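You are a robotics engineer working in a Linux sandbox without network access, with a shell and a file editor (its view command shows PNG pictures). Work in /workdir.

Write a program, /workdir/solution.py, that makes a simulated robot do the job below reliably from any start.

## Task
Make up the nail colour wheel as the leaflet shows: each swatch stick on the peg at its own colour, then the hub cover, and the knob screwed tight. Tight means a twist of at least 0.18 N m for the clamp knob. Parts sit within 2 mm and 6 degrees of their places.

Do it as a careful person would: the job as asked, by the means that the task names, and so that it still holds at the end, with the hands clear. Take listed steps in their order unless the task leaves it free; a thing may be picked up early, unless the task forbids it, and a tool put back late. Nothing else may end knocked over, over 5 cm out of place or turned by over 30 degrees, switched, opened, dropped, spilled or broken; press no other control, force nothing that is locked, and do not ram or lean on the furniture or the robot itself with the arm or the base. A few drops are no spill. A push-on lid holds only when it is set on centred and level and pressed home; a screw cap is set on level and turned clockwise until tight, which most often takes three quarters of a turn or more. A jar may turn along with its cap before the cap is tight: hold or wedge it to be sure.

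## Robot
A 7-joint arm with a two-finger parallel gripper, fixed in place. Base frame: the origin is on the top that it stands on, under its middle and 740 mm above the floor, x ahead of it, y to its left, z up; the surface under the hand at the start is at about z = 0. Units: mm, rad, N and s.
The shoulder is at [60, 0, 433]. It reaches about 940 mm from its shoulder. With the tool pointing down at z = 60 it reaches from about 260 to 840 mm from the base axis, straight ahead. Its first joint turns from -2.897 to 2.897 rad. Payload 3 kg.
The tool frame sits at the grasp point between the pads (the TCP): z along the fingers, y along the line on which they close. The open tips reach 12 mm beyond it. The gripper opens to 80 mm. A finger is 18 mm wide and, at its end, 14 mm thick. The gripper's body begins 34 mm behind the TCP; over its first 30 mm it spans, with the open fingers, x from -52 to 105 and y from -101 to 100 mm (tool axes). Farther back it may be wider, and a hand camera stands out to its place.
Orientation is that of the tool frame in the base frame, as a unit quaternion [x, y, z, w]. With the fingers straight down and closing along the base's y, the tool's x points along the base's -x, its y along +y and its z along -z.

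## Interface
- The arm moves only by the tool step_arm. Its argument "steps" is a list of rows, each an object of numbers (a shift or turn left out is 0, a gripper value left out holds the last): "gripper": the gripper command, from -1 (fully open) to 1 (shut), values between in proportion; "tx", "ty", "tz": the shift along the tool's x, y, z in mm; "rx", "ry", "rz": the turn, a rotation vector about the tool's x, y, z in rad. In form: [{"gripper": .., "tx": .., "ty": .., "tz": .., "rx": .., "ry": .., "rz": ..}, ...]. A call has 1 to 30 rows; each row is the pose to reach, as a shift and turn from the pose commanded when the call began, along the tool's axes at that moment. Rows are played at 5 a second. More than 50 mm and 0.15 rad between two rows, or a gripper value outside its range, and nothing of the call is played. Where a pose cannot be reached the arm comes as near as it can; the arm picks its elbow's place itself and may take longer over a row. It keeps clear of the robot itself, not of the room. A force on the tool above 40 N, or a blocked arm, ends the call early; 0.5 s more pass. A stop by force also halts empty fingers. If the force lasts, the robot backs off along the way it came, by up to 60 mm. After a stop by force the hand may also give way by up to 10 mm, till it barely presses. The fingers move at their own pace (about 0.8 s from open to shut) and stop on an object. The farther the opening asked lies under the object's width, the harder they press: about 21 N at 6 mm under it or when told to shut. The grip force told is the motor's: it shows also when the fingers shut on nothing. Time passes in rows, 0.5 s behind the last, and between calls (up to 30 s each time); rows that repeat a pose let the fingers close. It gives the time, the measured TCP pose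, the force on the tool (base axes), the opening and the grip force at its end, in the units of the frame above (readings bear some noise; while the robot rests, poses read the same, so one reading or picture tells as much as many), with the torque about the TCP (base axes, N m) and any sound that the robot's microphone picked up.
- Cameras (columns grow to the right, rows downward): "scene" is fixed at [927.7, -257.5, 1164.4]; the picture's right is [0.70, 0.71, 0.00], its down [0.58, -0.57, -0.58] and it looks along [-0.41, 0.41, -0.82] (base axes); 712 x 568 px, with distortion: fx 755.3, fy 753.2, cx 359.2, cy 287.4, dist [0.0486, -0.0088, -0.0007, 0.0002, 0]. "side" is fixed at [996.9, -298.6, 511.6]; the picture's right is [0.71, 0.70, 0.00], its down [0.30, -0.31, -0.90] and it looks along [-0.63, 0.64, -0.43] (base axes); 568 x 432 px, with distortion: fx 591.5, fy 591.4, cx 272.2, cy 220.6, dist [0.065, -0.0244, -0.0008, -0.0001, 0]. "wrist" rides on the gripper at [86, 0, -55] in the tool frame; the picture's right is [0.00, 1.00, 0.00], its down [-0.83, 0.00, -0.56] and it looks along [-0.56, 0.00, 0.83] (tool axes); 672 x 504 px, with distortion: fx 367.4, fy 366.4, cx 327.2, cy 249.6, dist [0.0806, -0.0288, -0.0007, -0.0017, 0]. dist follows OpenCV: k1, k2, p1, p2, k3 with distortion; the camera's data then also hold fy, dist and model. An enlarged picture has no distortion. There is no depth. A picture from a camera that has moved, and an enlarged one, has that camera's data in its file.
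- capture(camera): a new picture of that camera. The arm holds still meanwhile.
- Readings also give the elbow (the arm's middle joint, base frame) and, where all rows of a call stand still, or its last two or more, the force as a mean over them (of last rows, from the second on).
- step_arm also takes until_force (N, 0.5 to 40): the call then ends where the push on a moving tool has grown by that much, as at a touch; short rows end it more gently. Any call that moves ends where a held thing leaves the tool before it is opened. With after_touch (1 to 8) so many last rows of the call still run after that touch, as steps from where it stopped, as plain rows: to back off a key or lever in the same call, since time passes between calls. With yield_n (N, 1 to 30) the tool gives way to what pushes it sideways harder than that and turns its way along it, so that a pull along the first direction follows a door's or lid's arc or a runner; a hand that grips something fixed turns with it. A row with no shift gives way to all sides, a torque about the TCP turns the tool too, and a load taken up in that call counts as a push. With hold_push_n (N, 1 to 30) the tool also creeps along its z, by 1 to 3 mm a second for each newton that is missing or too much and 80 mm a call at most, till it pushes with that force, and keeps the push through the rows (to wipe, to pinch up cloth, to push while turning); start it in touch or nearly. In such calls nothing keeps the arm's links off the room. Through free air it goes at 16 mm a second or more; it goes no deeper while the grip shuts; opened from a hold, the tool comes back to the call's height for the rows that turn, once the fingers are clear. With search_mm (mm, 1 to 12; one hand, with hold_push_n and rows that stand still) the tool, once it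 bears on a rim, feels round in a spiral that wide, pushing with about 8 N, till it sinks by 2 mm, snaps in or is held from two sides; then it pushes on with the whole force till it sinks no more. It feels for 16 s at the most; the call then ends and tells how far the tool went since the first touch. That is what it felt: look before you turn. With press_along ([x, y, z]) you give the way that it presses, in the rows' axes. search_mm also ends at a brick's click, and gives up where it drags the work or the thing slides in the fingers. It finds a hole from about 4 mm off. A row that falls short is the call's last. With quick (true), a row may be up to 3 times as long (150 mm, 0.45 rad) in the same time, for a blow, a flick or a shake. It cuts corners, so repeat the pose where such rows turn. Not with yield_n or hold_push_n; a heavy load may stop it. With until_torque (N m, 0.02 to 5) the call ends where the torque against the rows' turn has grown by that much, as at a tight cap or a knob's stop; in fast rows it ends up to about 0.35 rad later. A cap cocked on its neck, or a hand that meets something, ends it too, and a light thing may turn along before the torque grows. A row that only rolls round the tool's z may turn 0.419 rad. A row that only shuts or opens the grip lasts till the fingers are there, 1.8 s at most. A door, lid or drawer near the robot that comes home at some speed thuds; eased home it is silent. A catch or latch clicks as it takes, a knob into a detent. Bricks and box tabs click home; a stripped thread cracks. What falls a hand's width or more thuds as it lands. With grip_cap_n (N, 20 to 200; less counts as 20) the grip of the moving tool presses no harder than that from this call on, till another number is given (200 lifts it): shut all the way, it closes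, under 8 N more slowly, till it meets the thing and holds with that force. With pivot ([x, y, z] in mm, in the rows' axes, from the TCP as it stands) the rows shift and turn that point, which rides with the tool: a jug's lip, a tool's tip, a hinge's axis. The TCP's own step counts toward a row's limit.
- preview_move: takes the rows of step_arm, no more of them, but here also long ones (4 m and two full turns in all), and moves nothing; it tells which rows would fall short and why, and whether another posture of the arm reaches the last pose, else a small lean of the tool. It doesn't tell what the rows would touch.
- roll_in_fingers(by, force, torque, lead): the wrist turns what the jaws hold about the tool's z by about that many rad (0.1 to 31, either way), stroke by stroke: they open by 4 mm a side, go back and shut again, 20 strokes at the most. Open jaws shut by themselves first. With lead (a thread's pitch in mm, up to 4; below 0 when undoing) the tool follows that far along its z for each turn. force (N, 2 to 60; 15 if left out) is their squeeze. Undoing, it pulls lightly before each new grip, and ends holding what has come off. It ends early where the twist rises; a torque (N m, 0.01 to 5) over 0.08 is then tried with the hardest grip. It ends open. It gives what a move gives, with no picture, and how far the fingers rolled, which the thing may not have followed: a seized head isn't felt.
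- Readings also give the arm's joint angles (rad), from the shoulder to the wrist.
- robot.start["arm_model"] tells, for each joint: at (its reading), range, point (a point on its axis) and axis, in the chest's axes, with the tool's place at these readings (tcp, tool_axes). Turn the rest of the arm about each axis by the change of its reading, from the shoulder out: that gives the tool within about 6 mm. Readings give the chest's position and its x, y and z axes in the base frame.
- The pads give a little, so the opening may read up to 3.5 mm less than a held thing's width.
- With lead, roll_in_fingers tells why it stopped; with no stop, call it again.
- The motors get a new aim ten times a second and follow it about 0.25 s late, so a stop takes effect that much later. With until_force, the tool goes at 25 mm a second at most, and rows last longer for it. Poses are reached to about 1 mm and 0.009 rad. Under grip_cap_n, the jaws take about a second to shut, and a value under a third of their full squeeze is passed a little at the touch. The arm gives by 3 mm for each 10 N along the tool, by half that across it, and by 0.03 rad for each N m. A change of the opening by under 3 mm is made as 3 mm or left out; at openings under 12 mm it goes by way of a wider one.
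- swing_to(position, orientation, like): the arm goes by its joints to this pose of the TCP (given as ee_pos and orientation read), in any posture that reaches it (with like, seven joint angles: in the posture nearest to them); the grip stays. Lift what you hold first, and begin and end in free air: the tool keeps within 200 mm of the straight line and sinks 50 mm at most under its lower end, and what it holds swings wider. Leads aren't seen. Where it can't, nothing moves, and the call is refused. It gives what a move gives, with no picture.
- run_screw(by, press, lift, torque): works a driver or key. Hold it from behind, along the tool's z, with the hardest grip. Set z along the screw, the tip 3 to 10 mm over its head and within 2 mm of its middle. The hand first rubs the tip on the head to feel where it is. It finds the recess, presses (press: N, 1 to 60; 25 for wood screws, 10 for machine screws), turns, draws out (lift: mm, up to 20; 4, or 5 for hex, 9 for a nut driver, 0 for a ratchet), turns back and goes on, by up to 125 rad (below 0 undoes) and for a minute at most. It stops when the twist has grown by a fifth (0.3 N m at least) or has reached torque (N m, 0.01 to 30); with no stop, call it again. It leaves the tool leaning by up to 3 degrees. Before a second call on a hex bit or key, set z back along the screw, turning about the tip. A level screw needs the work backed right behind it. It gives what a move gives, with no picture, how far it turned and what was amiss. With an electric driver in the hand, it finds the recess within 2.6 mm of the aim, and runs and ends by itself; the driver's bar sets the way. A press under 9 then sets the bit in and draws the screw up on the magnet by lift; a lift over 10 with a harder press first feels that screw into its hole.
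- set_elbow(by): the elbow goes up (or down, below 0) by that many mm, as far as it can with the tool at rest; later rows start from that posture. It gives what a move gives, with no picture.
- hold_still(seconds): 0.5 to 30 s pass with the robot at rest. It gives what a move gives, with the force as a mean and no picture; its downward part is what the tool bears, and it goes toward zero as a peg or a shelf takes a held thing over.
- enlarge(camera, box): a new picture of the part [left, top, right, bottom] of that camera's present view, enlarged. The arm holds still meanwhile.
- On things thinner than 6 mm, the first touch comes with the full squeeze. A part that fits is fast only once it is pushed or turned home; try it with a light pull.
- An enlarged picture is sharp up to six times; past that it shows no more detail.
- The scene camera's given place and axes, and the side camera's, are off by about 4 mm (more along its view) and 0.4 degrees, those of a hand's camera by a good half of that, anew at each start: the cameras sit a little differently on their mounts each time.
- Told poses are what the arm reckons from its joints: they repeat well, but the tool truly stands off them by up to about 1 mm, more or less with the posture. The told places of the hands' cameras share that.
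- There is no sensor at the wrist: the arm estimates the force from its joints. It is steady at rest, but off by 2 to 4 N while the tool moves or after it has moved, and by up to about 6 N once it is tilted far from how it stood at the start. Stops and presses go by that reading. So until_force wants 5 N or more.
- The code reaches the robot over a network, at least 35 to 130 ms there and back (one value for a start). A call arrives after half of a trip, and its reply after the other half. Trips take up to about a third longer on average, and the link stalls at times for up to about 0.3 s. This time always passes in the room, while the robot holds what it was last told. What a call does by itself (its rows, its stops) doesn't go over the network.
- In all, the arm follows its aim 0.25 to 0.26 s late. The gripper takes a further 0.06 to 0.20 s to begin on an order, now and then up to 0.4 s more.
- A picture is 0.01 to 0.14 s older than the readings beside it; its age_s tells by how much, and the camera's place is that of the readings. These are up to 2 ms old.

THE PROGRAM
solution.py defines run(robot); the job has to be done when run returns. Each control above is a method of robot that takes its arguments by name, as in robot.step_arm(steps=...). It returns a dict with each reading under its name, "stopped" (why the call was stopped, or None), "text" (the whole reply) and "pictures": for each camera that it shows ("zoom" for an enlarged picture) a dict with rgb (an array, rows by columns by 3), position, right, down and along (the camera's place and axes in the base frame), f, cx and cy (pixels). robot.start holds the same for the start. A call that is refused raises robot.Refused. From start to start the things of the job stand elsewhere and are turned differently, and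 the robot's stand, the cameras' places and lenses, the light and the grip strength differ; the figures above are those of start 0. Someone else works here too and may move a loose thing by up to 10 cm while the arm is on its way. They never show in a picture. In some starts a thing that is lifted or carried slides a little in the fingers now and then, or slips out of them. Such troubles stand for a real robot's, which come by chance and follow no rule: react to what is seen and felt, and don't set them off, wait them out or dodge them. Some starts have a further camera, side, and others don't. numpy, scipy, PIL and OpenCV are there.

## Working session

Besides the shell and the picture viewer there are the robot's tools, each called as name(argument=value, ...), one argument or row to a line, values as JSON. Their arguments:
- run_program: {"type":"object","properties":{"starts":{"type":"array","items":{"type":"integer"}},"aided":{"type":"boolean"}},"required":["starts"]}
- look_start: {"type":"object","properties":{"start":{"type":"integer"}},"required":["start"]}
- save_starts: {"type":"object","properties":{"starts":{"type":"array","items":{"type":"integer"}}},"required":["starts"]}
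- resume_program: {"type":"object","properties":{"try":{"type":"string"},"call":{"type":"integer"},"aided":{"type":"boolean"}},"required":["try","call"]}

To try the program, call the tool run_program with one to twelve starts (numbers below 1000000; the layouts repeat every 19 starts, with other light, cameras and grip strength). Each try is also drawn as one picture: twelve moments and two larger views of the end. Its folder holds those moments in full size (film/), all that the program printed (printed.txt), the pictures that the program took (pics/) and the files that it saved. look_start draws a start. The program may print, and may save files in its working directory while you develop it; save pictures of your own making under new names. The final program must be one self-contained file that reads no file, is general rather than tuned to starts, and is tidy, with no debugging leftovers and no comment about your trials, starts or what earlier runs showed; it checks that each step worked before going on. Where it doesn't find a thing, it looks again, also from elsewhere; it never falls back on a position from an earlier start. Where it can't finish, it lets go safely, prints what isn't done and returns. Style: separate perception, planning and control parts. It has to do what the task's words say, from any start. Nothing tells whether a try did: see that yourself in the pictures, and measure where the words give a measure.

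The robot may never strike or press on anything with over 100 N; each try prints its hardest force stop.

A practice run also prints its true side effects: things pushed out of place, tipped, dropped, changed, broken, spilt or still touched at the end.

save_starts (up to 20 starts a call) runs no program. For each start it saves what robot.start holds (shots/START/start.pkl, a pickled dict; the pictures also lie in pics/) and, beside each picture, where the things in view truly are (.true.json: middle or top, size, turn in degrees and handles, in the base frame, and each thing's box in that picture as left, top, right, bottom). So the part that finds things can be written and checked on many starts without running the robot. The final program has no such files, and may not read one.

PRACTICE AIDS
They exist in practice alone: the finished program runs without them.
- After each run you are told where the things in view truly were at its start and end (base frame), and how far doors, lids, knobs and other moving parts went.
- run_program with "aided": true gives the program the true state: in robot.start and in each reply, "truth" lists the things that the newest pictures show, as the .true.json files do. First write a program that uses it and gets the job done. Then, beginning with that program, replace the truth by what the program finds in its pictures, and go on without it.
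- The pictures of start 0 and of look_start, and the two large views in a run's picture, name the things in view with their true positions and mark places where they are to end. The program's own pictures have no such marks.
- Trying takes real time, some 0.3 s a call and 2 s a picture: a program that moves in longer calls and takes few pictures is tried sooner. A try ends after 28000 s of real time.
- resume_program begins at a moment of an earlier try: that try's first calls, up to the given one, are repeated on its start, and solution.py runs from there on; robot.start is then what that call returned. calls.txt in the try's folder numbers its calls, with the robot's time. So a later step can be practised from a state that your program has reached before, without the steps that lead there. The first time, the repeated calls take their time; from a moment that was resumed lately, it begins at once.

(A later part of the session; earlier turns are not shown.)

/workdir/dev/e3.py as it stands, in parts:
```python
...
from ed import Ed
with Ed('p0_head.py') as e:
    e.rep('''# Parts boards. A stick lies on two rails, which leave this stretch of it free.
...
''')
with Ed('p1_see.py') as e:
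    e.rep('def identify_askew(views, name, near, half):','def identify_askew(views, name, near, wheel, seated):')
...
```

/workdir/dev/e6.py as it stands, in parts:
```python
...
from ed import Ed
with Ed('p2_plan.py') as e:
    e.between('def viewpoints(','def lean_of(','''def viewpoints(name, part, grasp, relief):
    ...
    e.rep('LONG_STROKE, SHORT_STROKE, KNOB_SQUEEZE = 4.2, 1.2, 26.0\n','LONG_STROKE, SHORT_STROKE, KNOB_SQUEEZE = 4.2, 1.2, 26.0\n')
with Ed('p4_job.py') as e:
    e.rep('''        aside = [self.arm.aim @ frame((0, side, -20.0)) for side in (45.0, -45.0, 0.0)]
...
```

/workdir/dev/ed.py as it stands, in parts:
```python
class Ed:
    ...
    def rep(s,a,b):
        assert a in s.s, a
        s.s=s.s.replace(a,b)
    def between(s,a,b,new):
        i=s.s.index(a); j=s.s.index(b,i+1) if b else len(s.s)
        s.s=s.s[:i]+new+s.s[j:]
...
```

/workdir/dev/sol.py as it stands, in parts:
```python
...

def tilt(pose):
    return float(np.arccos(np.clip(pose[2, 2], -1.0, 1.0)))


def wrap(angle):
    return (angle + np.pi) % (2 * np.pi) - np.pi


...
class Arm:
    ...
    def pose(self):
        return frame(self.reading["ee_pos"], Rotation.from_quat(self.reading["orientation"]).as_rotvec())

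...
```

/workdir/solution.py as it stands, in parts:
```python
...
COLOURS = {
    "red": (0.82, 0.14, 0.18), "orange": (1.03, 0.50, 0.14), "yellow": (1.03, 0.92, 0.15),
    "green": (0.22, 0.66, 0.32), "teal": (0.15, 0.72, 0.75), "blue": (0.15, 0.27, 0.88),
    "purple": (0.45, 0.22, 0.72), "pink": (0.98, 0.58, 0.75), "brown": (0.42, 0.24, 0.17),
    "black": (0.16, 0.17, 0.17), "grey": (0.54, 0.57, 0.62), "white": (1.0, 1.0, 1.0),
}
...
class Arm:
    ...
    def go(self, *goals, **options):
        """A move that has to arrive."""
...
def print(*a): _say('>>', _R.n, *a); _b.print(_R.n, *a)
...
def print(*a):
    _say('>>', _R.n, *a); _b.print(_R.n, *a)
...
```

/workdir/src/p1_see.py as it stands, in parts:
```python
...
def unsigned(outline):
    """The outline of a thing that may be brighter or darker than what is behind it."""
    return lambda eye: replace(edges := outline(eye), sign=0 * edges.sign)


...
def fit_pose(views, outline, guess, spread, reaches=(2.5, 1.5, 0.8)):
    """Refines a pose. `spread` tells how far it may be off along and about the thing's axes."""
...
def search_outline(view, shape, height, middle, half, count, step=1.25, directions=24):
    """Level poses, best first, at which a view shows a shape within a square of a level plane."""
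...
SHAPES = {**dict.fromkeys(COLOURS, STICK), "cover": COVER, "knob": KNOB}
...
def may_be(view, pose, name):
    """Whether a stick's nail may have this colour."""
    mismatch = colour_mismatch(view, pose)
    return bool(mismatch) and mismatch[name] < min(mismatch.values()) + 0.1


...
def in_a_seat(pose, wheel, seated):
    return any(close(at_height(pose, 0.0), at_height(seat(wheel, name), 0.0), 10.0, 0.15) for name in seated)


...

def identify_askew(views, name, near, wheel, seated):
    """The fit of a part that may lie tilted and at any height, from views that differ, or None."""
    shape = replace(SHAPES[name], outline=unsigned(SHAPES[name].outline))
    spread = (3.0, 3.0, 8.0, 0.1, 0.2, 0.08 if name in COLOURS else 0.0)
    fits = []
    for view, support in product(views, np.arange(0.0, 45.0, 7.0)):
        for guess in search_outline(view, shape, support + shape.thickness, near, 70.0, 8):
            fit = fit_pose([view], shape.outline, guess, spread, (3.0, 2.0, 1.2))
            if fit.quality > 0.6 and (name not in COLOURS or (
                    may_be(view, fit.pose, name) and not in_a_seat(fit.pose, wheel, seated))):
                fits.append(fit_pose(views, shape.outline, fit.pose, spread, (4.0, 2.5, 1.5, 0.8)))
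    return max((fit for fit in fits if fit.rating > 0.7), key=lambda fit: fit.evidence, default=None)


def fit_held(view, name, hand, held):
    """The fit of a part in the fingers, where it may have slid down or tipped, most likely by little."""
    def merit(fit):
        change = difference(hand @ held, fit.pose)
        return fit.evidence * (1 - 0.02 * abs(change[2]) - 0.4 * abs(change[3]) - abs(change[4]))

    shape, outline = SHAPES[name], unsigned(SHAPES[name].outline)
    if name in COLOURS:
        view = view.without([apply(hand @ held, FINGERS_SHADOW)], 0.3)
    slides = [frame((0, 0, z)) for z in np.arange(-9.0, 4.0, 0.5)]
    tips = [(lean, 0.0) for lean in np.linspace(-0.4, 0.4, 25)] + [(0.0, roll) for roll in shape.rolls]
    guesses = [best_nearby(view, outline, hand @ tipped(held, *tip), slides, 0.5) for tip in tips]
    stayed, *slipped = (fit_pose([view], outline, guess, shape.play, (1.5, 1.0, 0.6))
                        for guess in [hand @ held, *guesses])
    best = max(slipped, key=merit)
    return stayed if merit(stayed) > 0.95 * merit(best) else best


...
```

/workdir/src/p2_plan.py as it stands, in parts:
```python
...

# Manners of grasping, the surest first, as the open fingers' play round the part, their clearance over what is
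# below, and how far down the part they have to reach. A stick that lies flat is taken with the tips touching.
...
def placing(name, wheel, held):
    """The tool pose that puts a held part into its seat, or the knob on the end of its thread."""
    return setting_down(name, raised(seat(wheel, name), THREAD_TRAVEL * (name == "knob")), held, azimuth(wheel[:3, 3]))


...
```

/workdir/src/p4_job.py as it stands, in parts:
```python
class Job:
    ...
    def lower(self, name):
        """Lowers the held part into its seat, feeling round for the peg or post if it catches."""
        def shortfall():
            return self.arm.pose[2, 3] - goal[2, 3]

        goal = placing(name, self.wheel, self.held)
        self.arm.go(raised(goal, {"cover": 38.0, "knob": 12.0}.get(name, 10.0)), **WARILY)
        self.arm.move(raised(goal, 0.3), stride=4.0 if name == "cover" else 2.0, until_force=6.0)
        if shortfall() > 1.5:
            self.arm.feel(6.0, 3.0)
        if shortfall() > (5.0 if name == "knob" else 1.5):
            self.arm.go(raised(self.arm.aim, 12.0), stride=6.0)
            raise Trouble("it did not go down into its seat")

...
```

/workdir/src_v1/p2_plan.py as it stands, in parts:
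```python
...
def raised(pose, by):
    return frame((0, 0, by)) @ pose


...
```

```bash
cd /workdir && rm -rf src_043 && cp -r src src_043 && cd dev && python3 - <<'EOF'
from ed import Ed
with Ed('p1_see.py') as e:
    e.between('def identify_askew(', 'def fit_held(', '''def identify_askew(views, name, near, wheel, seated):
    """The fit of a part that may lie tilted and at any height, from views that differ, or None."""
    def plausible(view, pose):
        return name not in COLOURS or (may_be(view, pose, name) and not in_a_seat(pose, wheel, seated))

    shape = replace(SHAPES[name], outline=unsigned(SHAPES[name].outline))
    spread = (3.0, 3.0, 8.0, 0.1, 0.2, 0.08 if name in COLOURS else 0.0)
    fits = []
    for view, support in product(views, np.arange(0.0, 45.0, 7.0)):
        for guess in search_outline(view, shape, support + shape.thickness, near, 70.0, 8):
            fit = fit_pose([view], shape.outline, guess, spread, (3.0, 2.0, 1.2))
            if fit.quality > 0.6 and plausible(view, fit.pose):
                fit = fit_pose(views, shape.outline, fit.pose, spread, (4.0, 2.5, 1.5, 0.8))
                if fit.rating > 0.7 and plausible(view, fit.pose):
                    fits.append(fit)
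    return max(fits, key=lambda fit: fit.evidence, default=None)


''')
with Ed('p2_plan.py') as e:
    e.rep('''# Manners of grasping,''', '''# How far short of its seat a part may stop before the hand feels round, and still be let go afterwards.
# A stick that is less short than the peg is high is on the peg already, and would drag the wheel along.
SHORTFALLS = {**dict.fromkeys(COLOURS, (3.0, 4.5)), "cover": (3.0, 4.5), "knob": (1.5, 5.0)}

# Manners of grasping,''')
with Ed('p4_job.py') as e:
    e.rep('''        goal = placing(name, self.wheel, self.held)
        self.arm.go(raised(goal, {"cover"''', '''        goal, (caught, too_high) = placing(name, self.wheel, self.held), SHORTFALLS[name]
        self.arm.go(raised(goal, {"cover"''')
    e.rep('if shortfall() > 1.5:', 'if shortfall() > caught:')
    e.rep('if shortfall() > (5.0 if name == "knob" else 1.5):', 'if shortfall() > too_high:')
EOF
cd .. && dev/mk.sh && cat > dev/lint.py <<'EOF'
import ast,re,sys
src=open('/workdir/solution.py').read()
t=ast.parse(src)
names=[]
for n in t.body:
    if isinstance(n,(ast.FunctionDef,ast.ClassDef)): names.append(n.name)
    elif isinstance(n,ast.Assign):
        for x in n.targets:
            names+=[y.id for y in ast.walk(x) if isinstance(y,ast.Name)]
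    elif isinstance(n,(ast.Import,ast.ImportFrom)):
        names+=[(a.asname or a.name) for a in n.names]
    if isinstance(n,ast.ClassDef):
        for m in n.body:
            if isinstance(m,ast.FunctionDef) and not m.name.startswith('__'): names.append(m.name)
            if isinstance(m,ast.Assign): names+=[y.id for x in m.targets for y in ast.walk(x) if isinstance(y,ast.Name)]
            if isinstance(m,ast.AnnAssign): names.append(m.target.id)
used={}
for n in ast.walk(t):
    if isinstance(n,ast.Name) and isinstance(n.ctx,ast.Load): used[n.id]=used.get(n.id,0)+1
    if isinstance(n,ast.Attribute): used[n.attr]=used.get(n.attr,0)+1
print('unused:',[n for n in names if n not in used])
# unused locals/args
for f in ast.walk(t):
    if isinstance(f,ast.FunctionDef):
        st={x.id for x in ast.walk(f) if isinstance(x,ast.Name) and isinstance(x.ctx,ast.Store)}|{a.arg for a in f.args.args}
        ld={x.id for x in ast.walk(f) if isinstance(x,ast.Name) and isinstance(x.ctx,ast.Load)}
        u=[x for x in st-ld if x not in('_','self')]
        if u: print('unused local',f.name,u)
import builtins
glob=set(names)|set(dir(builtins))
for f in t.body:
    if isinstance(f,(ast.FunctionDef,ast.ClassDef)):
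        st={x.id for x in ast.walk(f) if isinstance(x,ast.Name) and isinstance(x.ctx,ast.Store)}|{a.arg for x in ast.walk(f) if isinstance(x,ast.arguments) for a in x.args+([x.vararg] if x.vararg else [])+([x.kwarg] if x.kwarg else [])}|{x.name for x in ast.walk(f) if isinstance(x,(ast.FunctionDef,ast.ExceptHandler))}
        ld={x.id for x in ast.walk(f) if isinstance(x,ast.Name) and isinstance(x.ctx,ast.Load)}
        if ld-st-glob: print('undefined',f.name,ld-st-glob)
for i,l in enumerate(src.split('\n'),1):
    if len(l)>120: print('long',i,len(l))
    if l!=l.rstrip(): print('trail',i)
print(len(src.split('\n')),'lines')
EOF
python3 dev/lint.py; grep -n "#" solution.py | grep -v "====" ; grep -n "print(" solution.py
```

```text
unused: ['tilt', 'run']
1737 lines
17:# Dimensions
20:# The colours in the leaflet's order, which runs clockwise round the wheel, with their
21:# brightness (red, green, blue) as a share of the white plastic's.
30:# Wheel: origin under its middle, x through the red sector.
37:# Stick: origin in the middle of the hole on the upper face, x towards the nail.
42:# Cover and knob: origin in the middle of the top.
47:# Parts boards. A stick lies with these two stretches of it on rails.
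50:# Hand, in the tool frame.
58:# Arm, and the plate that it is bolted to, in the base frame.
67:# Geometry
222:# Perception
865:# Planning
874:# How far along a stick the pads may be from their plain place, for the fingers to fit between hub and rim.
877:# How far short of its seat a part may stop before the hand feels round, and still be let go afterwards.
878:# A stick that is less short than the peg is high is on the peg already, and would drag the wheel along.
881:# Manners of grasping, the surest first, as the open fingers' play round the part, their clearance over what is
882:# below, and how far down the part they have to reach. A stick that lies flat is taken with the tips touching.
1173:# Control
1354:    # ---- the job as a whole
1400:    # ---- getting about
1443:    # ---- looking
1545:    # ---- taking
1623:    # ---- setting down
1676:    # ---- tightening
1363:                print(f"{label}: {trouble}")
1714:                    print(f"the knob bore a twist of {np.mean(self.twists):.2f} N m")
1736:    print("not done: " + ", ".join(undone) if undone else "the wheel is made up")
```

```bash
cd /workdir && grep -n "tilt(" dev/*.py | grep -v "dev/sol.py" | head; cd dev && python3 - <<'EOF'
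from ed import Ed
with Ed('p0_head.py') as e:
    e.between('def tilt(pose):','def wrap(','')
with Ed('p2_plan.py') as e:
    e.rep('''# How far short of its seat a part may stop before the hand feels round, and still be let go afterwards.
# A stick that is less short than the peg is high is on the peg already, and would drag the wheel along.
''','''# How far short of its seat a part may stop without the hand feeling round, and without being lifted off again.
# A stick that is part way down its peg drops home once it is let go; feeling round with it would drag the wheel.
''')
EOF
cd .. && grep -q "^def tilt" dev/dbg.py || cat >> dev/dbg.py <<'EOF'


def tilt(pose):
    return float(np.arccos(np.clip(pose[2, 2], -1.0, 1.0)))
EOF
dev/mk.sh; python3 dev/lint.py; cat dev/x_all.py | head -120; cat dev/br.sh
```

```text
dev/t_held.py:16:    return i,np.degrees(tilt(f.pose)),apply(f.pose,mid)-d['truth']['centre'],f.quality,difference(d['H']@d['held0'],f.pose),np.degrees(tilt(d['H']@d['held0']))
dev/x_survey.py:29:            print(fit.pose[:3, 3].round(2), round(np.degrees(heading(fit.pose)), 2), round(tilt(fit.pose), 4), fit.support, arm.reading['joint angles'], arm.reading['elbow'])
dev/x_survey.py:32:    print('mount', mount[:3, 3].round(2), Rotation.from_matrix(mount[:3, :3]).as_rotvec().round(4), 'wheel', wheel[:3, 3].round(2), np.degrees(heading(wheel)), tilt(wheel))
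unused: ['run']
1733 lines
def print(*a):
    _say('>>', _R.n, *a); _b.print(_R.n, *a)
def _margin(view, pose, name):
    m = colour_mismatch(view, pose)
    if name not in m: return 'none'
    o = min((k for k in m if k != name), key=m.get)
    return f"{name} {m[name]:.2f} {o} {m[o] - m[name]:+.2f}"
_wrapf('sits_right', lambda r, v, name, w: f"{r} " + (_margin(v, seat(w, name), name) if name in COLOURS else name))
_id = identify
def identify(v, name, last):
    r = _id(v, name, last)
    if r is not None and name in COLOURS: _say('  pickcol', _margin(v, r, name))
    return r
_st = _Job.stroke
def _stroke(s, running):
    r = _st(s, running); _say("  stroke", running, round(r, 2), s.arm.reading["ee_pos"][2], s.squeeze, s.push); return r
Job.stroke = _stroke
_run = run
def run(robot):
    try: _run(robot)
    finally: _dump()
#!/bin/bash
for d in /workdir/runs/$1*; do echo "== $d pv=$(grep -c '  pv ' $d/log.txt) feel=$(grep -c 'it sank and' $d/log.txt) strokes: $(grep -E 'stroke False' $d/log.txt | awk '{printf "%s ",$3}') gap: $(grep knob_gap $d/log.txt | tail -4 | awk '{printf "%s ",$3}') grip $(python3 -c "
import pickle;o=pickle.load(open('$d/out.pkl','rb'));print(max(l['reading']['grasp_force'] for l in o['log']))")"; grep -v -E "  pv |track_wheel \[|fit_held|identify [a-z]+ \[|fit_seated|fit_empty_wheel|the force on the tool changed by as|the torque grew|it sank and bears|gap |spot_wheel|held -?[0-9]|INSPECT|  grasp |found 14|pickcol|sits_right True|  stroke |bore a twist|is made up" $d/log.txt | cut -c1-${2:-220}; done
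```

run_program(
  starts=[200,201,202,203,204,205,206,207,208,209,210,211],
)

```text
start 200: the program ran to its end; ended at 840 s after 524 calls; force stops 0; side effects: none; picture: runs/045_start200/film.png
truly, at the start (base frame, mm): colour wheel base middle [485.0, 268.0, 30.0], turned -73.0 degrees; swatch stick middle [269.0, 199.0, 34.0], turned 178.0 degrees; swatch stick middle [694.0, 212.0, 34.0], turned 16.0 degrees; swatch stick middle [273.0, 313.0, 34.0], turned 178.0 degrees; swatch stick middle [267.0, 161.0, 34.0], turned 178.0 degrees; swatch stick middle [673.0, 284.0, 34.0], turned 16.0 degrees; swatch stick middle [716.0, 139.0, 34.0], turned 16.0 degrees; swatch stick middle [272.0, 275.0, 34.0], turned 178.0 degrees; swatch stick middle [727.0, 102.0, 34.0], turned 16.0 degrees; swatch stick middle [275.0, 351.0, 34.0], turned 178.0 degrees; swatch stick middle [684.0, 248.0, 34.0], turned 16.0 degrees; swatch stick middle [270.0, 237.0, 34.0], turned 178.0 degrees; swatch stick middle [705.0, 175.0, 34.0], turned 16.0 degrees; hub cover middle [156.0, 260.0, 31.0], turned 178.0 degrees; clamp knob middle [816.0, 207.0, 31.0], turned -164.0 degrees; colour wheel parts board middle [218.0, 258.0, 16.0], turned -2.0 degrees
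truly, at the end (base frame, mm): colour wheel base middle [484.0, 263.0, 30.0], turned -75.0 degrees; swatch stick middle [552.0, 280.0, 24.0], turned 15.0 degrees; swatch stick middle [551.0, 245.0, 24.0], turned -15.0 degrees; swatch stick middle [533.0, 214.0, 24.0], turned -45.0 degrees; swatch stick middle [502.0, 196.0, 24.0], turned -75.0 degrees; swatch stick middle [466.0, 196.0, 24.0], turned -105.0 degrees; swatch stick middle [435.0, 214.0, 24.0], turned -135.0 degrees; swatch stick middle [417.0, 245.0, 24.0], turned -165.0 degrees; swatch stick middle [417.0, 281.0, 24.0], turned 165.0 degrees; swatch stick middle [435.0, 312.0, 24.0], turned 135.0 degrees; swatch stick middle [466.0, 330.0, 24.0], turned 105.0 degrees; swatch stick middle [502.0, 330.0, 24.0], turned 75.0 degrees; swatch stick middle [533.0, 312.0, 24.0], turned 45.0 degrees; hub cover middle [484.0, 263.0, 35.0], turned 169.0 degrees; clamp knob middle [484.0, 263.0, 56.0], turned 165.0 degrees; colour wheel leaflet middle [428.0, 518.0, 133.0], turned 0.0 degrees
cover: the fingers did not close on it
the knob bore a twist of 0.34 N m
the wheel is made up

start 201: the program ran to its end; ended at 766 s after 503 calls; force stops 0; side effects: none; picture: runs/045_start201/film.png
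truly, at the start (base frame, mm): colour wheel base middle [440.0, 276.0, 30.0], turned 169.0 degrees; swatch stick middle [223.0, 209.0, 34.0], turned -170.0 degrees; swatch stick middle [643.0, 280.0, 34.0], turned 2.0 degrees; swatch stick middle [202.0, 321.0, 34.0], turned -170.0 degrees; swatch stick middle [230.0, 171.0, 34.0], turned -170.0 degrees; swatch stick middle [641.0, 356.0, 34.0], turned 2.0 degrees; swatch stick middle [645.0, 204.0, 34.0], turned 2.0 degrees; swatch stick middle [209.0, 284.0, 34.0], turned -170.0 degrees; swatch stick middle [646.0, 166.0, 34.0], turned 2.0 degrees; swatch stick middle [195.0, 358.0, 34.0], turned -170.0 degrees; swatch stick middle [642.0, 318.0, 34.0], turned 2.0 degrees; swatch stick middle [216.0, 246.0, 34.0], turned -170.0 degrees; swatch stick middle [644.0, 242.0, 34.0], turned 2.0 degrees; hub cover middle [99.0, 244.0, 31.0], turned -170.0 degrees; clamp knob middle [759.0, 245.0, 31.0], turned -178.0 degrees; colour wheel parts board middle [160.0, 255.0, 16.0], turned 10.0 degrees
truly, at the end (base frame, mm): colour wheel base middle [434.0, 272.0, 30.0], turned 161.0 degrees; swatch stick middle [411.0, 206.0, 24.0], turned -109.0 degrees; swatch stick middle [381.0, 226.0, 24.0], turned -139.0 degrees; swatch stick middle [366.0, 259.0, 24.0], turned -169.0 degrees; swatch stick middle [368.0, 294.0, 24.0], turned 161.0 degrees; swatch stick middle [389.0, 325.0, 24.0], turned 131.0 degrees; swatch stick middle [422.0, 340.0, 24.0], turned 101.0 degrees; swatch stick middle [457.0, 338.0, 24.0], turned 71.0 degrees; swatch stick middle [487.0, 317.0, 24.0], turned 41.0 degrees; swatch stick middle [503.0, 285.0, 24.0], turned 11.0 degrees; swatch stick middle [500.0, 249.0, 24.0], turned -19.0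 degrees; swatch stick middle [480.0, 219.0, 24.0], turned -49.0 degrees; swatch stick middle [447.0, 203.0, 24.0], turned -79.0 degrees; hub cover middle [434.0, 271.0, 35.0], turned 138.0 degrees; clamp knob middle [434.0, 272.0, 56.0], turned 144.0 degrees; colour wheel leaflet middle [445.0, 541.0, 133.0], turned 9.0 degrees
the knob bore a twist of 0.41 N m
the wheel is made up

start 202: the program ran to its end; ended at 756 s after 507 calls; force stops 0; side effects: none; picture: runs/045_start202/film.png
truly, at the start (base frame, mm): colour wheel base middle [440.0, 316.0, 30.0], turned -161.0 degrees; swatch stick middle [248.0, 246.0, 34.0], turned -166.0 degrees; swatch stick middle [678.0, 298.0, 34.0], turned -4.0 degrees; swatch stick middle [221.0, 356.0, 34.0], turned -166.0 degrees; swatch stick middle [257.0, 209.0, 34.0], turned -166.0 degrees; swatch stick middle [683.0, 374.0, 34.0], turned -4.0 degrees; swatch stick middle [673.0, 222.0, 34.0], turned -4.0 degrees; swatch stick middle [230.0, 319.0, 34.0], turned -166.0 degrees; swatch stick middle [670.0, 184.0, 34.0], turned -4.0 degrees; swatch stick middle [212.0, 393.0, 34.0], turned -166.0 degrees; swatch stick middle [680.0, 336.0, 34.0], turned -4.0 degrees; swatch stick middle [239.0, 283.0, 34.0], turned -166.0 degrees; swatch stick middle [675.0, 260.0, 34.0], turned -4.0 degrees; hub cover middle [122.0, 274.0, 31.0], turned -166.0 degrees; clamp knob middle [790.0, 251.0, 31.0], turned 176.0 degrees
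truly, at the end (base frame, mm): colour wheel base middle [439.0, 320.0, 30.0], turned -163.0 degrees; swatch stick middle [459.0, 252.0, 24.0], turned -73.0 degrees; swatch stick middle [423.0, 252.0, 24.0], turned -103.0 degrees; swatch stick middle [391.0, 268.0, 24.0], turned -133.0 degrees; swatch stick middle [372.0, 299.0, 24.0], turned -163.0 degrees; swatch stick middle [371.0, 335.0, 24.0], turned 167.0 degrees; swatch stick middle [387.0, 367.0, 24.0], turned 137.0 degrees; swatch stick middle [418.0, 386.0, 24.0], turned 107.0 degrees; swatch stick middle [454.0, 387.0, 24.0], turned 77.0 degrees; swatch stick middle [486.0, 371.0, 24.0], turned 47.0 degrees; swatch stick middle [506.0, 341.0, 24.0], turned 17.0 degrees; swatch stick middle [506.0, 304.0, 24.0], turned -13.0 degrees; swatch stick middle [489.0, 272.0, 24.0], turned -43.0 degrees; hub cover middle [438.0, 319.0, 35.0], turned 2.0 degrees; clamp knob middle [439.0, 320.0, 56.0], turned 152.0 degrees; colour wheel leaflet middle [405.0, 564.0, 133.0], turned 0.0 degrees
the knob bore a twist of 0.27 N m
the wheel is made up

start 203: the program ran to its end; ended at 1017 s after 603 calls; force stops 0; side effects: none; picture: runs/045_start203/film.png
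truly, at the start (base frame, mm): colour wheel base middle [453.0, 334.0, 30.0], turned 177.0 degrees; swatch stick middle [206.0, 241.0, 34.0], turned 174.0 degrees; swatch stick middle [630.0, 305.0, 34.0], turned 1.0 degrees; swatch stick middle [218.0, 355.0, 34.0], turned 174.0 degrees; swatch stick middle [203.0, 204.0, 34.0], turned 174.0 degrees; swatch stick middle [629.0, 381.0, 34.0], turned 1.0 degrees; swatch stick middle [631.0, 229.0, 34.0], turned 1.0 degrees; swatch stick middle [214.0, 317.0, 34.0], turned 174.0 degrees; swatch stick middle [632.0, 191.0, 34.0], turned 1.0 degrees; swatch stick middle [221.0, 393.0, 34.0], turned 174.0 degrees; swatch stick middle [629.0, 343.0, 34.0], turned 1.0 degrees; swatch stick middle [210.0, 279.0, 34.0], turned 174.0 degrees; swatch stick middle [631.0, 267.0, 34.0], turned 1.0 degrees; hub cover middle [97.0, 309.0, 31.0], turned 174.0 degrees; clamp knob middle [746.0, 268.0, 31.0], turned -179.0 degrees
truly, at the end (base frame, mm): colour wheel base middle [443.0, 333.0, 30.0], turned 172.0 degrees; swatch stick middle [433.0, 264.0, 24.0], turned -98.0 degrees; swatch stick middle [400.0, 277.0, 24.0], turned -128.0 degrees; swatch stick middle [378.0, 307.0, 24.0], turned -158.0 degrees; swatch stick middle [373.0, 342.0, 24.0], turned 173.0 degrees; swatch stick middle [387.0, 376.0, 24.0], turned 142.0 degrees; swatch stick middle [416.0, 398.0, 24.0], turned 113.0 degrees; swatch stick middle [452.0, 402.0, 24.0], turned 83.0 degrees; swatch stick middle [485.0, 389.0, 24.0], turned 53.0 degrees; swatch stick middle [507.0, 360.0, 24.0], turned 22.0 degrees; swatch stick middle [512.0, 324.0, 24.0], turned -8.0 degrees; swatch stick middle [498.0, 291.0, 24.0], turned -37.0 degrees; swatch stick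 middle [469.0, 268.0, 24.0], turned -68.0 degrees; hub cover middle [442.0, 333.0, 35.0], turned 132.0 degrees; clamp knob middle [443.0, 333.0, 56.0], turned 150.0 degrees; colour wheel leaflet middle [402.0, 564.0, 133.0], turned 0.0 degrees
cover: it did not go down into its seat
cover: it did not go down into its seat
cover: it has to be laid down and taken at another slant
cover: it has to be laid down and taken at another slant
the knob bore a twist of 0.35 N m
the wheel is made up

start 204: the program ran to its end; ended at 797 s after 513 calls; force stops 0; side effects: none; picture: runs/045_start204/film.png
truly, at the start (base frame, mm): colour wheel base middle [434.0, 265.0, 30.0], turned 75.0 degrees; swatch stick middle [229.0, 187.0, 34.0], turned 178.0 degrees; swatch stick middle [675.0, 217.0, 34.0], turned 2.0 degrees; swatch stick middle [233.0, 301.0, 34.0], turned 178.0 degrees; swatch stick middle [227.0, 149.0, 34.0], turned 178.0 degrees; swatch stick middle [673.0, 293.0, 34.0], turned 2.0 degrees; swatch stick middle [677.0, 141.0, 34.0], turned 2.0 degrees; swatch stick middle [231.0, 263.0, 34.0], turned 178.0 degrees; swatch stick middle [678.0, 103.0, 34.0], turned 2.0 degrees; swatch stick middle [234.0, 339.0, 34.0], turned 178.0 degrees; swatch stick middle [674.0, 255.0, 34.0], turned 2.0 degrees; swatch stick middle [230.0, 225.0, 34.0], turned 178.0 degrees; swatch stick middle [676.0, 179.0, 34.0], turned 2.0 degrees; hub cover middle [116.0, 248.0, 31.0], turned 178.0 degrees; clamp knob middle [791.0, 181.0, 31.0], turned -178.0 degrees; colour wheel leaflet middle [530.0, 509.0, 133.0], turned -2.0 degrees
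truly, at the end (base frame, mm): colour wheel base middle [430.0, 266.0, 30.0], turned 72.0 degrees; swatch stick middle [364.0, 288.0, 24.0], turned 162.0 degrees; swatch stick middle [384.0, 318.0, 24.0], turned 132.0 degrees; swatch stick middle [416.0, 335.0, 24.0], turned 102.0 degrees; swatch stick middle [453.0, 333.0, 24.0], turned 72.0 degrees; swatch stick middle [483.0, 313.0, 24.0], turned 42.0 degrees; swatch stick middle [499.0, 281.0, 24.0], turned 13.0 degrees; swatch stick middle [497.0, 244.0, 24.0], turned -18.0 degrees; swatch stick middle [478.0, 214.0, 24.0], turned -48.0 degrees; swatch stick middle [445.0, 197.0, 24.0], turned -78.0 degrees; swatch stick middle [409.0, 200.0, 24.0], turned -108.0 degrees; swatch stick middle [379.0, 219.0, 24.0], turned -138.0 degrees; swatch stick middle [362.0, 252.0, 24.0], turned -168.0 degrees; hub cover middle [430.0, 266.0, 35.0], turned 135.0 degrees; clamp knob middle [430.0, 266.0, 56.0], turned 151.0 degrees; colour wheel leaflet middle [530.0, 509.0, 133.0], turned -2.0 degrees
the knob bore a twist of 0.28 N m
the wheel is made up

start 205: the program ran to its end; ended at 796 s after 529 calls; force stops 0; side effects: none; picture: runs/045_start205/film.png
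truly, at the start (base frame, mm): colour wheel base middle [436.0, 268.0, 30.0], turned 27.0 degrees; swatch stick middle [252.0, 212.0, 34.0], turned -175.0 degrees; swatch stick middle [672.0, 296.0, 34.0], turned 17.0 degrees; swatch stick middle [242.0, 326.0, 34.0], turned -175.0 degrees; swatch stick middle [255.0, 174.0, 34.0], turned -175.0 degrees; swatch stick middle [650.0, 368.0, 34.0], turned 17.0 degrees; swatch stick middle [693.0, 223.0, 34.0], turned 17.0 degrees; swatch stick middle [245.0, 288.0, 34.0], turned -175.0 degrees; swatch stick middle [704.0, 186.0, 34.0], turned 17.0 degrees; swatch stick middle [239.0, 364.0, 34.0], turned -175.0 degrees; swatch stick middle [661.0, 332.0, 34.0], turned 17.0 degrees; swatch stick middle [248.0, 250.0, 34.0], turned -175.0 degrees; swatch stick middle [683.0, 259.0, 34.0], turned 17.0 degrees; hub cover middle [132.0, 259.0, 31.0], turned -175.0 degrees; clamp knob middle [793.0, 291.0, 31.0], turned -163.0 degrees; colour wheel parts board middle [728.0, 293.0, 16.0], turned 17.0 degrees
truly, at the end (base frame, mm): colour wheel base middle [438.0, 258.0, 30.0], turned 20.0 degrees; swatch stick middle [414.0, 323.0, 24.0], turned 110.0 degrees; swatch stick middle [450.0, 326.0, 24.0], turned 80.0 degrees; swatch stick middle [483.0, 311.0, 24.0], turned 50.0 degrees; swatch stick middle [503.0, 281.0, 24.0], turned 20.0 degrees; swatch stick middle [506.0, 245.0, 24.0], turned -10.0 degrees; swatch stick middle [491.0, 213.0, 24.0], turned -41.0 degrees; swatch stick middle [461.0, 192.0, 24.0], turned -70.0 degrees; swatch stick middle [425.0, 189.0, 24.0], turned -101.0 degrees; swatch stick middle [392.0, 204.0, 24.0], turned -131.0 degrees; swatch stick middle [372.0, 234.0, 24.0], turned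 -160.0 degrees; swatch stick middle [369.0, 270.0, 24.0], turned 170.0 degrees; swatch stick middle [384.0, 303.0, 24.0], turned 140.0 degrees; hub cover middle [437.0, 258.0, 35.0], turned 135.0 degrees; clamp knob middle [438.0, 258.0, 56.0], turned 152.0 degrees; colour wheel parts board middle [194.0, 265.0, 16.0], turned 5.0 degrees
the knob bore a twist of 0.30 N m
the wheel is made up

start 206: the program ran to its end; ended at 824 s after 509 calls; force stops 0; side effects: none; picture: runs/045_start206/film.png
truly, at the start (base frame, mm): colour wheel base middle [478.0, 282.0, 30.0], turned -15.0 degrees; swatch stick middle [237.0, 174.0, 34.0], turned 168.0 degrees; swatch stick middle [690.0, 210.0, 34.0], turned 16.0 degrees; swatch stick middle [260.0, 285.0, 34.0], turned 168.0 degrees; swatch stick middle [229.0, 136.0, 34.0], turned 168.0 degrees; swatch stick middle [668.0, 283.0, 34.0], turned 16.0 degrees; swatch stick middle [711.0, 138.0, 34.0], turned 16.0 degrees; swatch stick middle [253.0, 248.0, 34.0], turned 168.0 degrees; swatch stick middle [722.0, 101.0, 34.0], turned 16.0 degrees; swatch stick middle [268.0, 322.0, 34.0], turned 168.0 degrees; swatch stick middle [679.0, 247.0, 34.0], turned 16.0 degrees; swatch stick middle [245.0, 211.0, 34.0], turned 168.0 degrees; swatch stick middle [700.0, 174.0, 34.0], turned 16.0 degrees; hub cover middle [136.0, 253.0, 31.0], turned 168.0 degrees; clamp knob middle [811.0, 206.0, 31.0], turned -164.0 degrees; colour wheel parts board middle [746.0, 207.0, 16.0], turned 16.0 degrees
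truly, at the end (base frame, mm): colour wheel base middle [477.0, 283.0, 30.0], turned -17.0 degrees; swatch stick middle [497.0, 350.0, 24.0], turned 74.0 degrees; swatch stick middle [528.0, 331.0, 24.0], turned 44.0 degrees; swatch stick middle [545.0, 299.0, 24.0], turned 13.0 degrees; swatch stick middle [544.0, 263.0, 24.0], turned -17.0 degrees; swatch stick middle [526.0, 232.0, 24.0], turned -46.0 degrees; swatch stick middle [493.0, 215.0, 24.0], turned -77.0 degrees; swatch stick middle [458.0, 216.0, 24.0], turned -107.0 degrees; swatch stick middle [427.0, 235.0, 24.0], turned -137.0 degrees; swatch stick middle [409.0, 267.0, 24.0], turned -167.0 degrees; swatch stick middle [410.0, 303.0, 24.0], turned 163.0 degrees; swatch stick middle [429.0, 334.0, 24.0], turned 133.0 degrees; swatch stick middle [461.0, 351.0, 24.0], turned 104.0 degrees; hub cover middle [477.0, 283.0, 35.0], turned 128.0 degrees; clamp knob middle [477.0, 283.0, 56.0], turned 167.0 degrees; colour wheel leaflet middle [523.0, 508.0, 133.0], turned -3.0 degrees
the knob bore a twist of 0.30 N m
the wheel is made up

start 207: the program ran to its end; ended at 886 s after 537 calls; force stops 0; side effects: none; picture: runs/045_start207/film.png
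truly, at the start (base frame, mm): colour wheel base middle [447.0, 313.0, 30.0], turned -66.0 degrees; swatch stick middle [203.0, 188.0, 34.0], turned 173.0 degrees; swatch stick middle [648.0, 294.0, 34.0], turned 9.0 degrees; swatch stick middle [218.0, 301.0, 34.0], turned 173.0 degrees; swatch stick middle [198.0, 151.0, 34.0], turned 173.0 degrees; swatch stick middle [636.0, 369.0, 34.0], turned 9.0 degrees; swatch stick middle [660.0, 219.0, 34.0], turned 9.0 degrees; swatch stick middle [213.0, 264.0, 34.0], turned 173.0 degrees; swatch stick middle [666.0, 181.0, 34.0], turned 9.0 degrees; swatch stick middle [223.0, 339.0, 34.0], turned 173.0 degrees; swatch stick middle [642.0, 331.0, 34.0], turned 9.0 degrees; swatch stick middle [208.0, 226.0, 34.0], turned 173.0 degrees; swatch stick middle [654.0, 256.0, 34.0], turned 9.0 degrees; hub cover middle [96.0, 260.0, 31.0], turned 173.0 degrees; clamp knob middle [768.0, 273.0, 31.0], turned -171.0 degrees; colour wheel parts board middle [158.0, 252.0, 16.0], turned -7.0 degrees
truly, at the end (base frame, mm): colour wheel base middle [444.0, 310.0, 30.0], turned -72.0 degrees; swatch stick middle [511.0, 332.0, 24.0], turned 18.0 degrees; swatch stick middle [513.0, 296.0, 24.0], turned -12.0 degrees; swatch stick middle [497.0, 264.0, 24.0], turned -42.0 degrees; swatch stick middle [467.0, 244.0, 24.0], turned -71.0 degrees; swatch stick middle [431.0, 242.0, 24.0], turned -102.0 degrees; swatch stick middle [398.0, 258.0, 24.0], turned -132.0 degrees; swatch stick middle [378.0, 288.0, 24.0], turned -162.0 degrees; swatch stick middle [376.0, 324.0, 24.0], turned 168.0 degrees; swatch stick middle [392.0, 356.0, 24.0], turned 138.0 degrees; swatch stick middle [422.0, 376.0, 24.0], turned 108.0 degrees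; swatch stick middle [458.0, 378.0, 24.0], turned 78.0 degrees; swatch stick middle [490.0, 362.0, 24.0], turned 48.0 degrees; hub cover middle [444.0, 310.0, 35.0], turned 125.0 degrees; clamp knob middle [444.0, 310.0, 56.0], turned 131.0 degrees; colour wheel leaflet middle [472.0, 559.0, 133.0], turned -6.0 degrees
the knob bore a twist of 0.27 N m
the wheel is made up

start 208: the program ran to its end; ended at 792 s after 508 calls; force stops 0; side effects: none; picture: runs/045_start208/film.png
truly, at the start (base frame, mm): colour wheel base middle [490.0, 224.0, 30.0], turned 78.0 degrees; swatch stick middle [265.0, 162.0, 34.0], turned 161.0 degrees; swatch stick middle [724.0, 265.0, 34.0], turned -18.0 degrees; swatch stick middle [301.0, 270.0, 34.0], turned 161.0 degrees; swatch stick middle [253.0, 126.0, 34.0], turned 161.0 degrees; swatch stick middle [748.0, 337.0, 34.0], turned -18.0 degrees; swatch stick middle [701.0, 193.0, 34.0], turned -18.0 degrees; swatch stick middle [289.0, 234.0, 34.0], turned 161.0 degrees; swatch stick middle [689.0, 157.0, 34.0], turned -18.0 degrees; swatch stick middle [313.0, 306.0, 34.0], turned 161.0 degrees; swatch stick middle [736.0, 301.0, 34.0], turned -18.0 degrees; swatch stick middle [277.0, 198.0, 34.0], turned 161.0 degrees; swatch stick middle [713.0, 229.0, 34.0], turned -18.0 degrees; hub cover middle [174.0, 253.0, 31.0], turned 161.0 degrees; clamp knob middle [822.0, 192.0, 31.0], turned 162.0 degrees; colour wheel leaflet middle [349.0, 504.0, 133.0], turned 0.0 degrees
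truly, at the end (base frame, mm): colour wheel base middle [485.0, 219.0, 30.0], turned 69.0 degrees; swatch stick middle [420.0, 245.0, 24.0], turned 158.0 degrees; swatch stick middle [442.0, 274.0, 24.0], turned 129.0 degrees; swatch stick middle [475.0, 289.0, 24.0], turned 99.0 degrees; swatch stick middle [510.0, 285.0, 24.0], turned 69.0 degrees; swatch stick middle [540.0, 264.0, 24.0], turned 39.0 degrees; swatch stick middle [554.0, 230.0, 24.0], turned 9.0 degrees; swatch stick middle [550.0, 194.0, 24.0], turned -21.0 degrees; swatch stick middle [529.0, 165.0, 24.0], turned -51.0 degrees; swatch stick middle [496.0, 150.0, 24.0], turned -81.0 degrees; swatch stick middle [460.0, 154.0, 24.0], turned -111.0 degrees; swatch stick middle [431.0, 176.0, 24.0], turned -142.0 degrees; swatch stick middle [416.0, 209.0, 24.0], turned -171.0 degrees; hub cover middle [485.0, 219.0, 35.0], turned 84.0 degrees; clamp knob middle [485.0, 219.0, 56.0], turned 116.0 degrees; colour wheel parts board middle [233.0, 233.0, 16.0], turned -19.0 degrees
the knob bore a twist of 0.31 N m
the wheel is made up

start 209: the program ran to its end; ended at 862 s after 530 calls; force stops 0; side effects: none; picture: runs/045_start209/film.png
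truly, at the start (base frame, mm): colour wheel base middle [462.0, 318.0, 30.0], turned 85.0 degrees; swatch stick middle [200.0, 221.0, 34.0], turned -173.0 degrees; swatch stick middle [638.0, 305.0, 34.0], turned 3.0 degrees; swatch stick middle [185.0, 334.0, 34.0], turned -173.0 degrees; swatch stick middle [204.0, 184.0, 34.0], turned -173.0 degrees; swatch stick middle [634.0, 381.0, 34.0], turned 3.0 degrees; swatch stick middle [642.0, 229.0, 34.0], turned 3.0 degrees; swatch stick middle [190.0, 297.0, 34.0], turned -173.0 degrees; swatch stick middle [644.0, 191.0, 34.0], turned 3.0 degrees; swatch stick middle [180.0, 372.0, 34.0], turned -173.0 degrees; swatch stick middle [636.0, 343.0, 34.0], turned 3.0 degrees; swatch stick middle [195.0, 259.0, 34.0], turned -173.0 degrees; swatch stick middle [640.0, 267.0, 34.0], turned 3.0 degrees; hub cover middle [78.0, 263.0, 31.0], turned -173.0 degrees; clamp knob middle [755.0, 272.0, 31.0], turned -177.0 degrees; colour wheel leaflet middle [371.0, 566.0, 133.0], turned 3.0 degrees
truly, at the end (base frame, mm): colour wheel base middle [466.0, 317.0, 30.0], turned 81.0 degrees; swatch stick middle [398.0, 329.0, 24.0], turned 171.0 degrees; swatch stick middle [413.0, 361.0, 24.0], turned 141.0 degrees; swatch stick middle [442.0, 383.0, 24.0], turned 111.0 degrees; swatch stick middle [478.0, 386.0, 24.0], turned 80.0 degrees; swatch stick middle [511.0, 371.0, 24.0], turned 50.0 degrees; swatch stick middle [532.0, 342.0, 24.0], turned 21.0 degrees; swatch stick middle [536.0, 306.0, 24.0], turned -10.0 degrees; swatch stick middle [520.0, 273.0, 24.0], turned -39.0 degrees; swatch stick middle [491.0, 252.0, 24.0], turned -69.0 degrees; swatch stick middle [455.0, 248.0, 24.0], turned -100.0 degrees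; swatch stick middle [422.0, 263.0, 24.0], turned -129.0 degrees; swatch stick middle [401.0, 293.0, 24.0], turned -160.0 degrees; hub cover middle [466.0, 317.0, 35.0], turned 142.0 degrees; clamp knob middle [467.0, 317.0, 56.0], turned 145.0 degrees; colour wheel parts board middle [692.0, 289.0, 16.0], turned 3.0 degrees
the knob bore a twist of 0.26 N m
the wheel is made up

start 210: the program ran to its end; ended at 863 s after 558 calls; force stops 0; side effects: none; picture: runs/045_start210/film.png
truly, at the start (base frame, mm): colour wheel base middle [326.0, -100.0, 30.0], turned -67.0 degrees; swatch stick middle [418.0, 106.0, 34.0], turned 67.0 degrees; swatch stick middle [180.0, -254.0, 34.0], turned -141.0 degrees; swatch stick middle [523.0, 62.0, 34.0], turned 67.0 degrees; swatch stick middle [383.0, 121.0, 34.0], turned 67.0 degrees; swatch stick middle [228.0, -313.0, 34.0], turned -141.0 degrees; swatch stick middle [132.0, -195.0, 34.0], turned -141.0 degrees; swatch stick middle [488.0, 77.0, 34.0], turned 67.0 degrees; swatch stick middle [108.0, -166.0, 34.0], turned -141.0 degrees; swatch stick middle [558.0, 48.0, 34.0], turned 67.0 degrees; swatch stick middle [204.0, -283.0, 34.0], turned -141.0 degrees; swatch stick middle [453.0, 92.0, 34.0], turned 67.0 degrees; swatch stick middle [156.0, -225.0, 34.0], turned -141.0 degrees; hub cover middle [515.0, 191.0, 31.0], turned 67.0 degrees; clamp knob middle [67.0, -297.0, 31.0], turned 39.0 degrees; colour wheel leaflet middle [456.0, -328.0, 133.0], turned -128.0 degrees
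truly, at the end (base frame, mm): colour wheel base middle [323.0, -99.0, 30.0], turned -70.0 degrees; swatch stick middle [389.0, -76.0, 24.0], turned 20.0 degrees; swatch stick middle [392.0, -111.0, 24.0], turned -10.0 degrees; swatch stick middle [376.0, -144.0, 24.0], turned -41.0 degrees; swatch stick middle [347.0, -165.0, 24.0], turned -71.0 degrees; swatch stick middle [311.0, -168.0, 24.0], turned -100.0 degrees; swatch stick middle [279.0, -152.0, 24.0], turned -131.0 degrees; swatch stick middle [258.0, -123.0, 24.0], turned -160.0 degrees; swatch stick middle [255.0, -87.0, 24.0], turned 169.0 degrees; swatch stick middle [270.0, -54.0, 24.0], turned 140.0 degrees; swatch stick middle [300.0, -33.0, 24.0], turned 110.0 degrees; swatch stick middle [335.0, -30.0, 24.0], turned 80.0 degrees; swatch stick middle [368.0, -46.0, 24.0], turned 50.0 degrees; hub cover middle [323.0, -99.0, 35.0], turned 20.0 degrees; clamp knob middle [323.0, -99.0, 56.0], turned 54.0 degrees; colour wheel leaflet middle [456.0, -328.0, 133.0], turned -128.0 degrees
pink: it has to be laid down and taken at another slant
the knob bore a twist of 0.26 N m
the wheel is made up

start 211: the program ran to its end; ended at 876 s after 534 calls; force stops 0; side effects: none; picture: runs/045_start211/film.png
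truly, at the start (base frame, mm): colour wheel base middle [440.0, 301.0, 30.0], turned 87.0 degrees; swatch stick middle [193.0, 221.0, 34.0], turned -172.0 degrees; swatch stick middle [633.0, 308.0, 34.0], turned 0.0 degrees; swatch stick middle [178.0, 334.0, 34.0], turned -172.0 degrees; swatch stick middle [198.0, 183.0, 34.0], turned -172.0 degrees; swatch stick middle [633.0, 384.0, 34.0], turned 0.0 degrees; swatch stick middle [633.0, 232.0, 34.0], turned 0.0 degrees; swatch stick middle [183.0, 296.0, 34.0], turned -172.0 degrees; swatch stick middle [633.0, 194.0, 34.0], turned 0.0 degrees; swatch stick middle [173.0, 371.0, 34.0], turned -172.0 degrees; swatch stick middle [633.0, 346.0, 34.0], turned 0.0 degrees; swatch stick middle [188.0, 258.0, 34.0], turned -172.0 degrees; swatch stick middle [633.0, 270.0, 34.0], turned 0.0 degrees; hub cover middle [71.0, 262.0, 31.0], turned -172.0 degrees; clamp knob middle [748.0, 269.0, 31.0], turned 180.0 degrees; colour wheel parts board middle [686.0, 289.0, 16.0], turned 0.0 degrees
truly, at the end (base frame, mm): colour wheel base middle [434.0, 295.0, 30.0], turned 87.0 degrees; swatch stick middle [365.0, 299.0, 24.0], turned 176.0 degrees; swatch stick middle [376.0, 334.0, 24.0], turned 147.0 degrees; swatch stick middle [402.0, 358.0, 24.0], turned 117.0 degrees; swatch stick middle [438.0, 365.0, 24.0], turned 87.0 degrees; swatch stick middle [472.0, 354.0, 24.0], turned 57.0 degrees; swatch stick middle [496.0, 327.0, 24.0], turned 27.0 degrees; swatch stick middle [503.0, 291.0, 24.0], turned -3.0 degrees; swatch stick middle [492.0, 257.0, 24.0], turned -33.0 degrees; swatch stick middle [465.0, 233.0, 24.0], turned -63.0 degrees; swatch stick middle [430.0, 225.0, 24.0], turned -93.0 degrees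; swatch stick middle [395.0, 237.0, 24.0], turned -124.0 degrees; swatch stick middle [372.0, 264.0, 24.0], turned -153.0 degrees; hub cover middle [434.0, 295.0, 35.0], turned 138.0 degrees; clamp knob middle [434.0, 295.0, 56.0], turned 172.0 degrees; colour wheel parts board middle [686.0, 289.0, 16.0], turned 0.0 degrees
knob: the fingers did not close on it
the knob bore a twist of 0.30 N m
the wheel is made up
```

```bash
cd /workdir && cmp solution.py dev/sol.py && echo same; ls runs/045_start203 runs/045_start203/film; ls runs/045_start203/pics | wc -l; ls runs/045_start203/pics | tail -60 | tr '\n' ' '; sed -n 1,3p runs/045_start203/calls.txt; sed -n 430,560p runs/045_start203/calls.txt | cut -c1-160
```

```text
same
runs/045_start203:
calls.txt
film
film.png
pics
printed.txt
solution.py

runs/045_start203/film:
00_0s.png
01_38s.png
02_80s.png
03_119s.png
04_166s.png
05_231s.png
06_359s.png
07_491s.png
08_644s.png
09_760s.png
10_892s.png
11_1017s.png
192
449_wrist.json 449_wrist.png 451_wrist.json 451_wrist.png 457_wrist.json 457_wrist.png 459_wrist.json 459_wrist.png 480_wrist.json 480_wrist.png 483_wrist.json 483_wrist.png 503_wrist.json 503_wrist.png 507_wrist.json 507_wrist.png 527_wrist.json 527_wrist.png 530_wrist.json 530_wrist.png 541_wrist.json 541_wrist.png 543_wrist.json 543_wrist.png 549_wrist.json 549_wrist.png 557_wrist.json 557_wrist.png 565_wrist.json 565_wrist.png 567_wrist.json 567_wrist.png 573_wrist.json 573_wrist.png 580_wrist.json 580_wrist.png 586_wrist.json 586_wrist.png 593_wrist.json 593_wrist.png 599_wrist.json 599_wrist.png 605_wrist.json 605_wrist.png 612_wrist.json 612_wrist.png 618_wrist.json 618_wrist.png 624_wrist.json 624_wrist.png 630_wrist.json 630_wrist.png 636_wrist.json 636_wrist.png 644_wrist.json 644_wrist.png 651_wrist.json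 651_wrist.png 658_wrist.json 658_wrist.png 1 1.0 s step_arm
2 8.7 s step_arm
3 8.8 s capture
430 710.3 s capture
431 710.4 s preview_move
432 713.2 s step_arm
433 713.3 s capture
434 715.7 s preview_move
435 720.4 s step_arm
436 722.3 s step_arm
437 723.5 s step_arm
438 724.9 s step_arm
439 726.1 s step_arm
440 728.3 s step_arm
441 729.5 s step_arm
442 731.8 s step_arm
443 733.2 s step_arm
444 734.4 s step_arm
445 735.6 s step_arm
446 738.7 s step_arm
447 739.9 s step_arm
448 740.8 s set_elbow
449 741.1 s preview_move
450 741.2 s preview_move
451 757.3 s step_arm
452 757.4 s capture
453 757.5 s preview_move
454 760.3 s step_arm
455 760.4 s capture
456 763.0 s preview_move
457 767.7 s step_arm
458 769.5 s step_arm
459 770.7 s step_arm
460 771.9 s step_arm
461 773.1 s step_arm
462 775.2 s step_arm
463 776.4 s step_arm
464 778.7 s step_arm
465 779.9 s step_arm
466 781.1 s step_arm
467 782.3 s step_arm
468 785.4 s step_arm
469 786.6 s step_arm
470 787.5 s set_elbow
471 787.7 s preview_move
472 788.0 s preview_move
473 803.3 s step_arm
474 803.4 s capture
475 803.5 s preview_move
476 806.3 s step_arm
477 806.4 s capture
478 809.0 s preview_move
479 812.3 s step_arm
480 815.3 s step_arm
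481 817.3 s step_arm
482 818.5 s step_arm
483 820.0 s step_arm
484 821.2 s step_arm
485 824.2 s step_arm
486 825.1 s set_elbow
487 828.0 s step_arm
488 828.1 s capture
489 830.0 s step_arm
490 830.1 s capture
491 831.7 s step_arm
492 834.5 s step_arm
493 835.7 s step_arm
494 837.1 s step_arm
495 838.1 s step_arm
496 838.3 s capture
497 840.8 s step_arm
498 842.0 s step_arm
499 842.9 s set_elbow
500 843.2 s preview_move
501 843.4 s preview_move
502 846.4 s step_arm
503 846.5 s capture
504 846.8 s preview_move
505 849.5 s step_arm
506 851.3 s step_arm
507 852.7 s step_arm
508 854.0 s step_arm
509 855.0 s step_arm
510 857.9 s step_arm
511 858.0 s capture
512 860.2 s step_arm
513 860.3 s capture
514 862.2 s step_arm
515 864.2 s step_arm
516 865.6 s step_arm
517 867.1 s step_arm
518 868.1 s step_arm
519 868.2 s capture
520 869.6 s step_arm
521 870.5 s set_elbow
522 871.7 s step_arm
523 872.6 s set_elbow
524 877.6 s step_arm
525 879.2 s step_arm
526 879.4 s capture
527 880.6 s step_arm
528 882.1 s step_arm
529 885.9 s step_arm
530 887.5 s step_arm
531 890.6 s step_arm
532 890.7 s capture
533 891.8 s step_arm
534 893.2 s step_arm
535 899.4 s step_arm
536 901.1 s step_arm
537 904.1 s step_arm
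538 904.2 s capture
539 905.3 s step_arm
540 906.7 s step_arm
541 910.6 s step_arm
542 912.2 s step_arm
543 915.3 s step_arm
544 915.4 s capture
545 916.5 s step_arm
546 918.4 s step_arm
547 925.0 s step_arm
548 926.6 s step_arm
549 929.6 s step_arm
550 929.8 s capture
551 931.0 s step_arm
552 932.6 s step_arm
553 936.8 s step_arm
554 938.4 s step_arm
555 941.4 s step_arm
556 941.5 s capture
557 942.8 s step_arm
558 944.2 s step_arm
559 948.0 s step_arm
560 949.6 s step_arm
```

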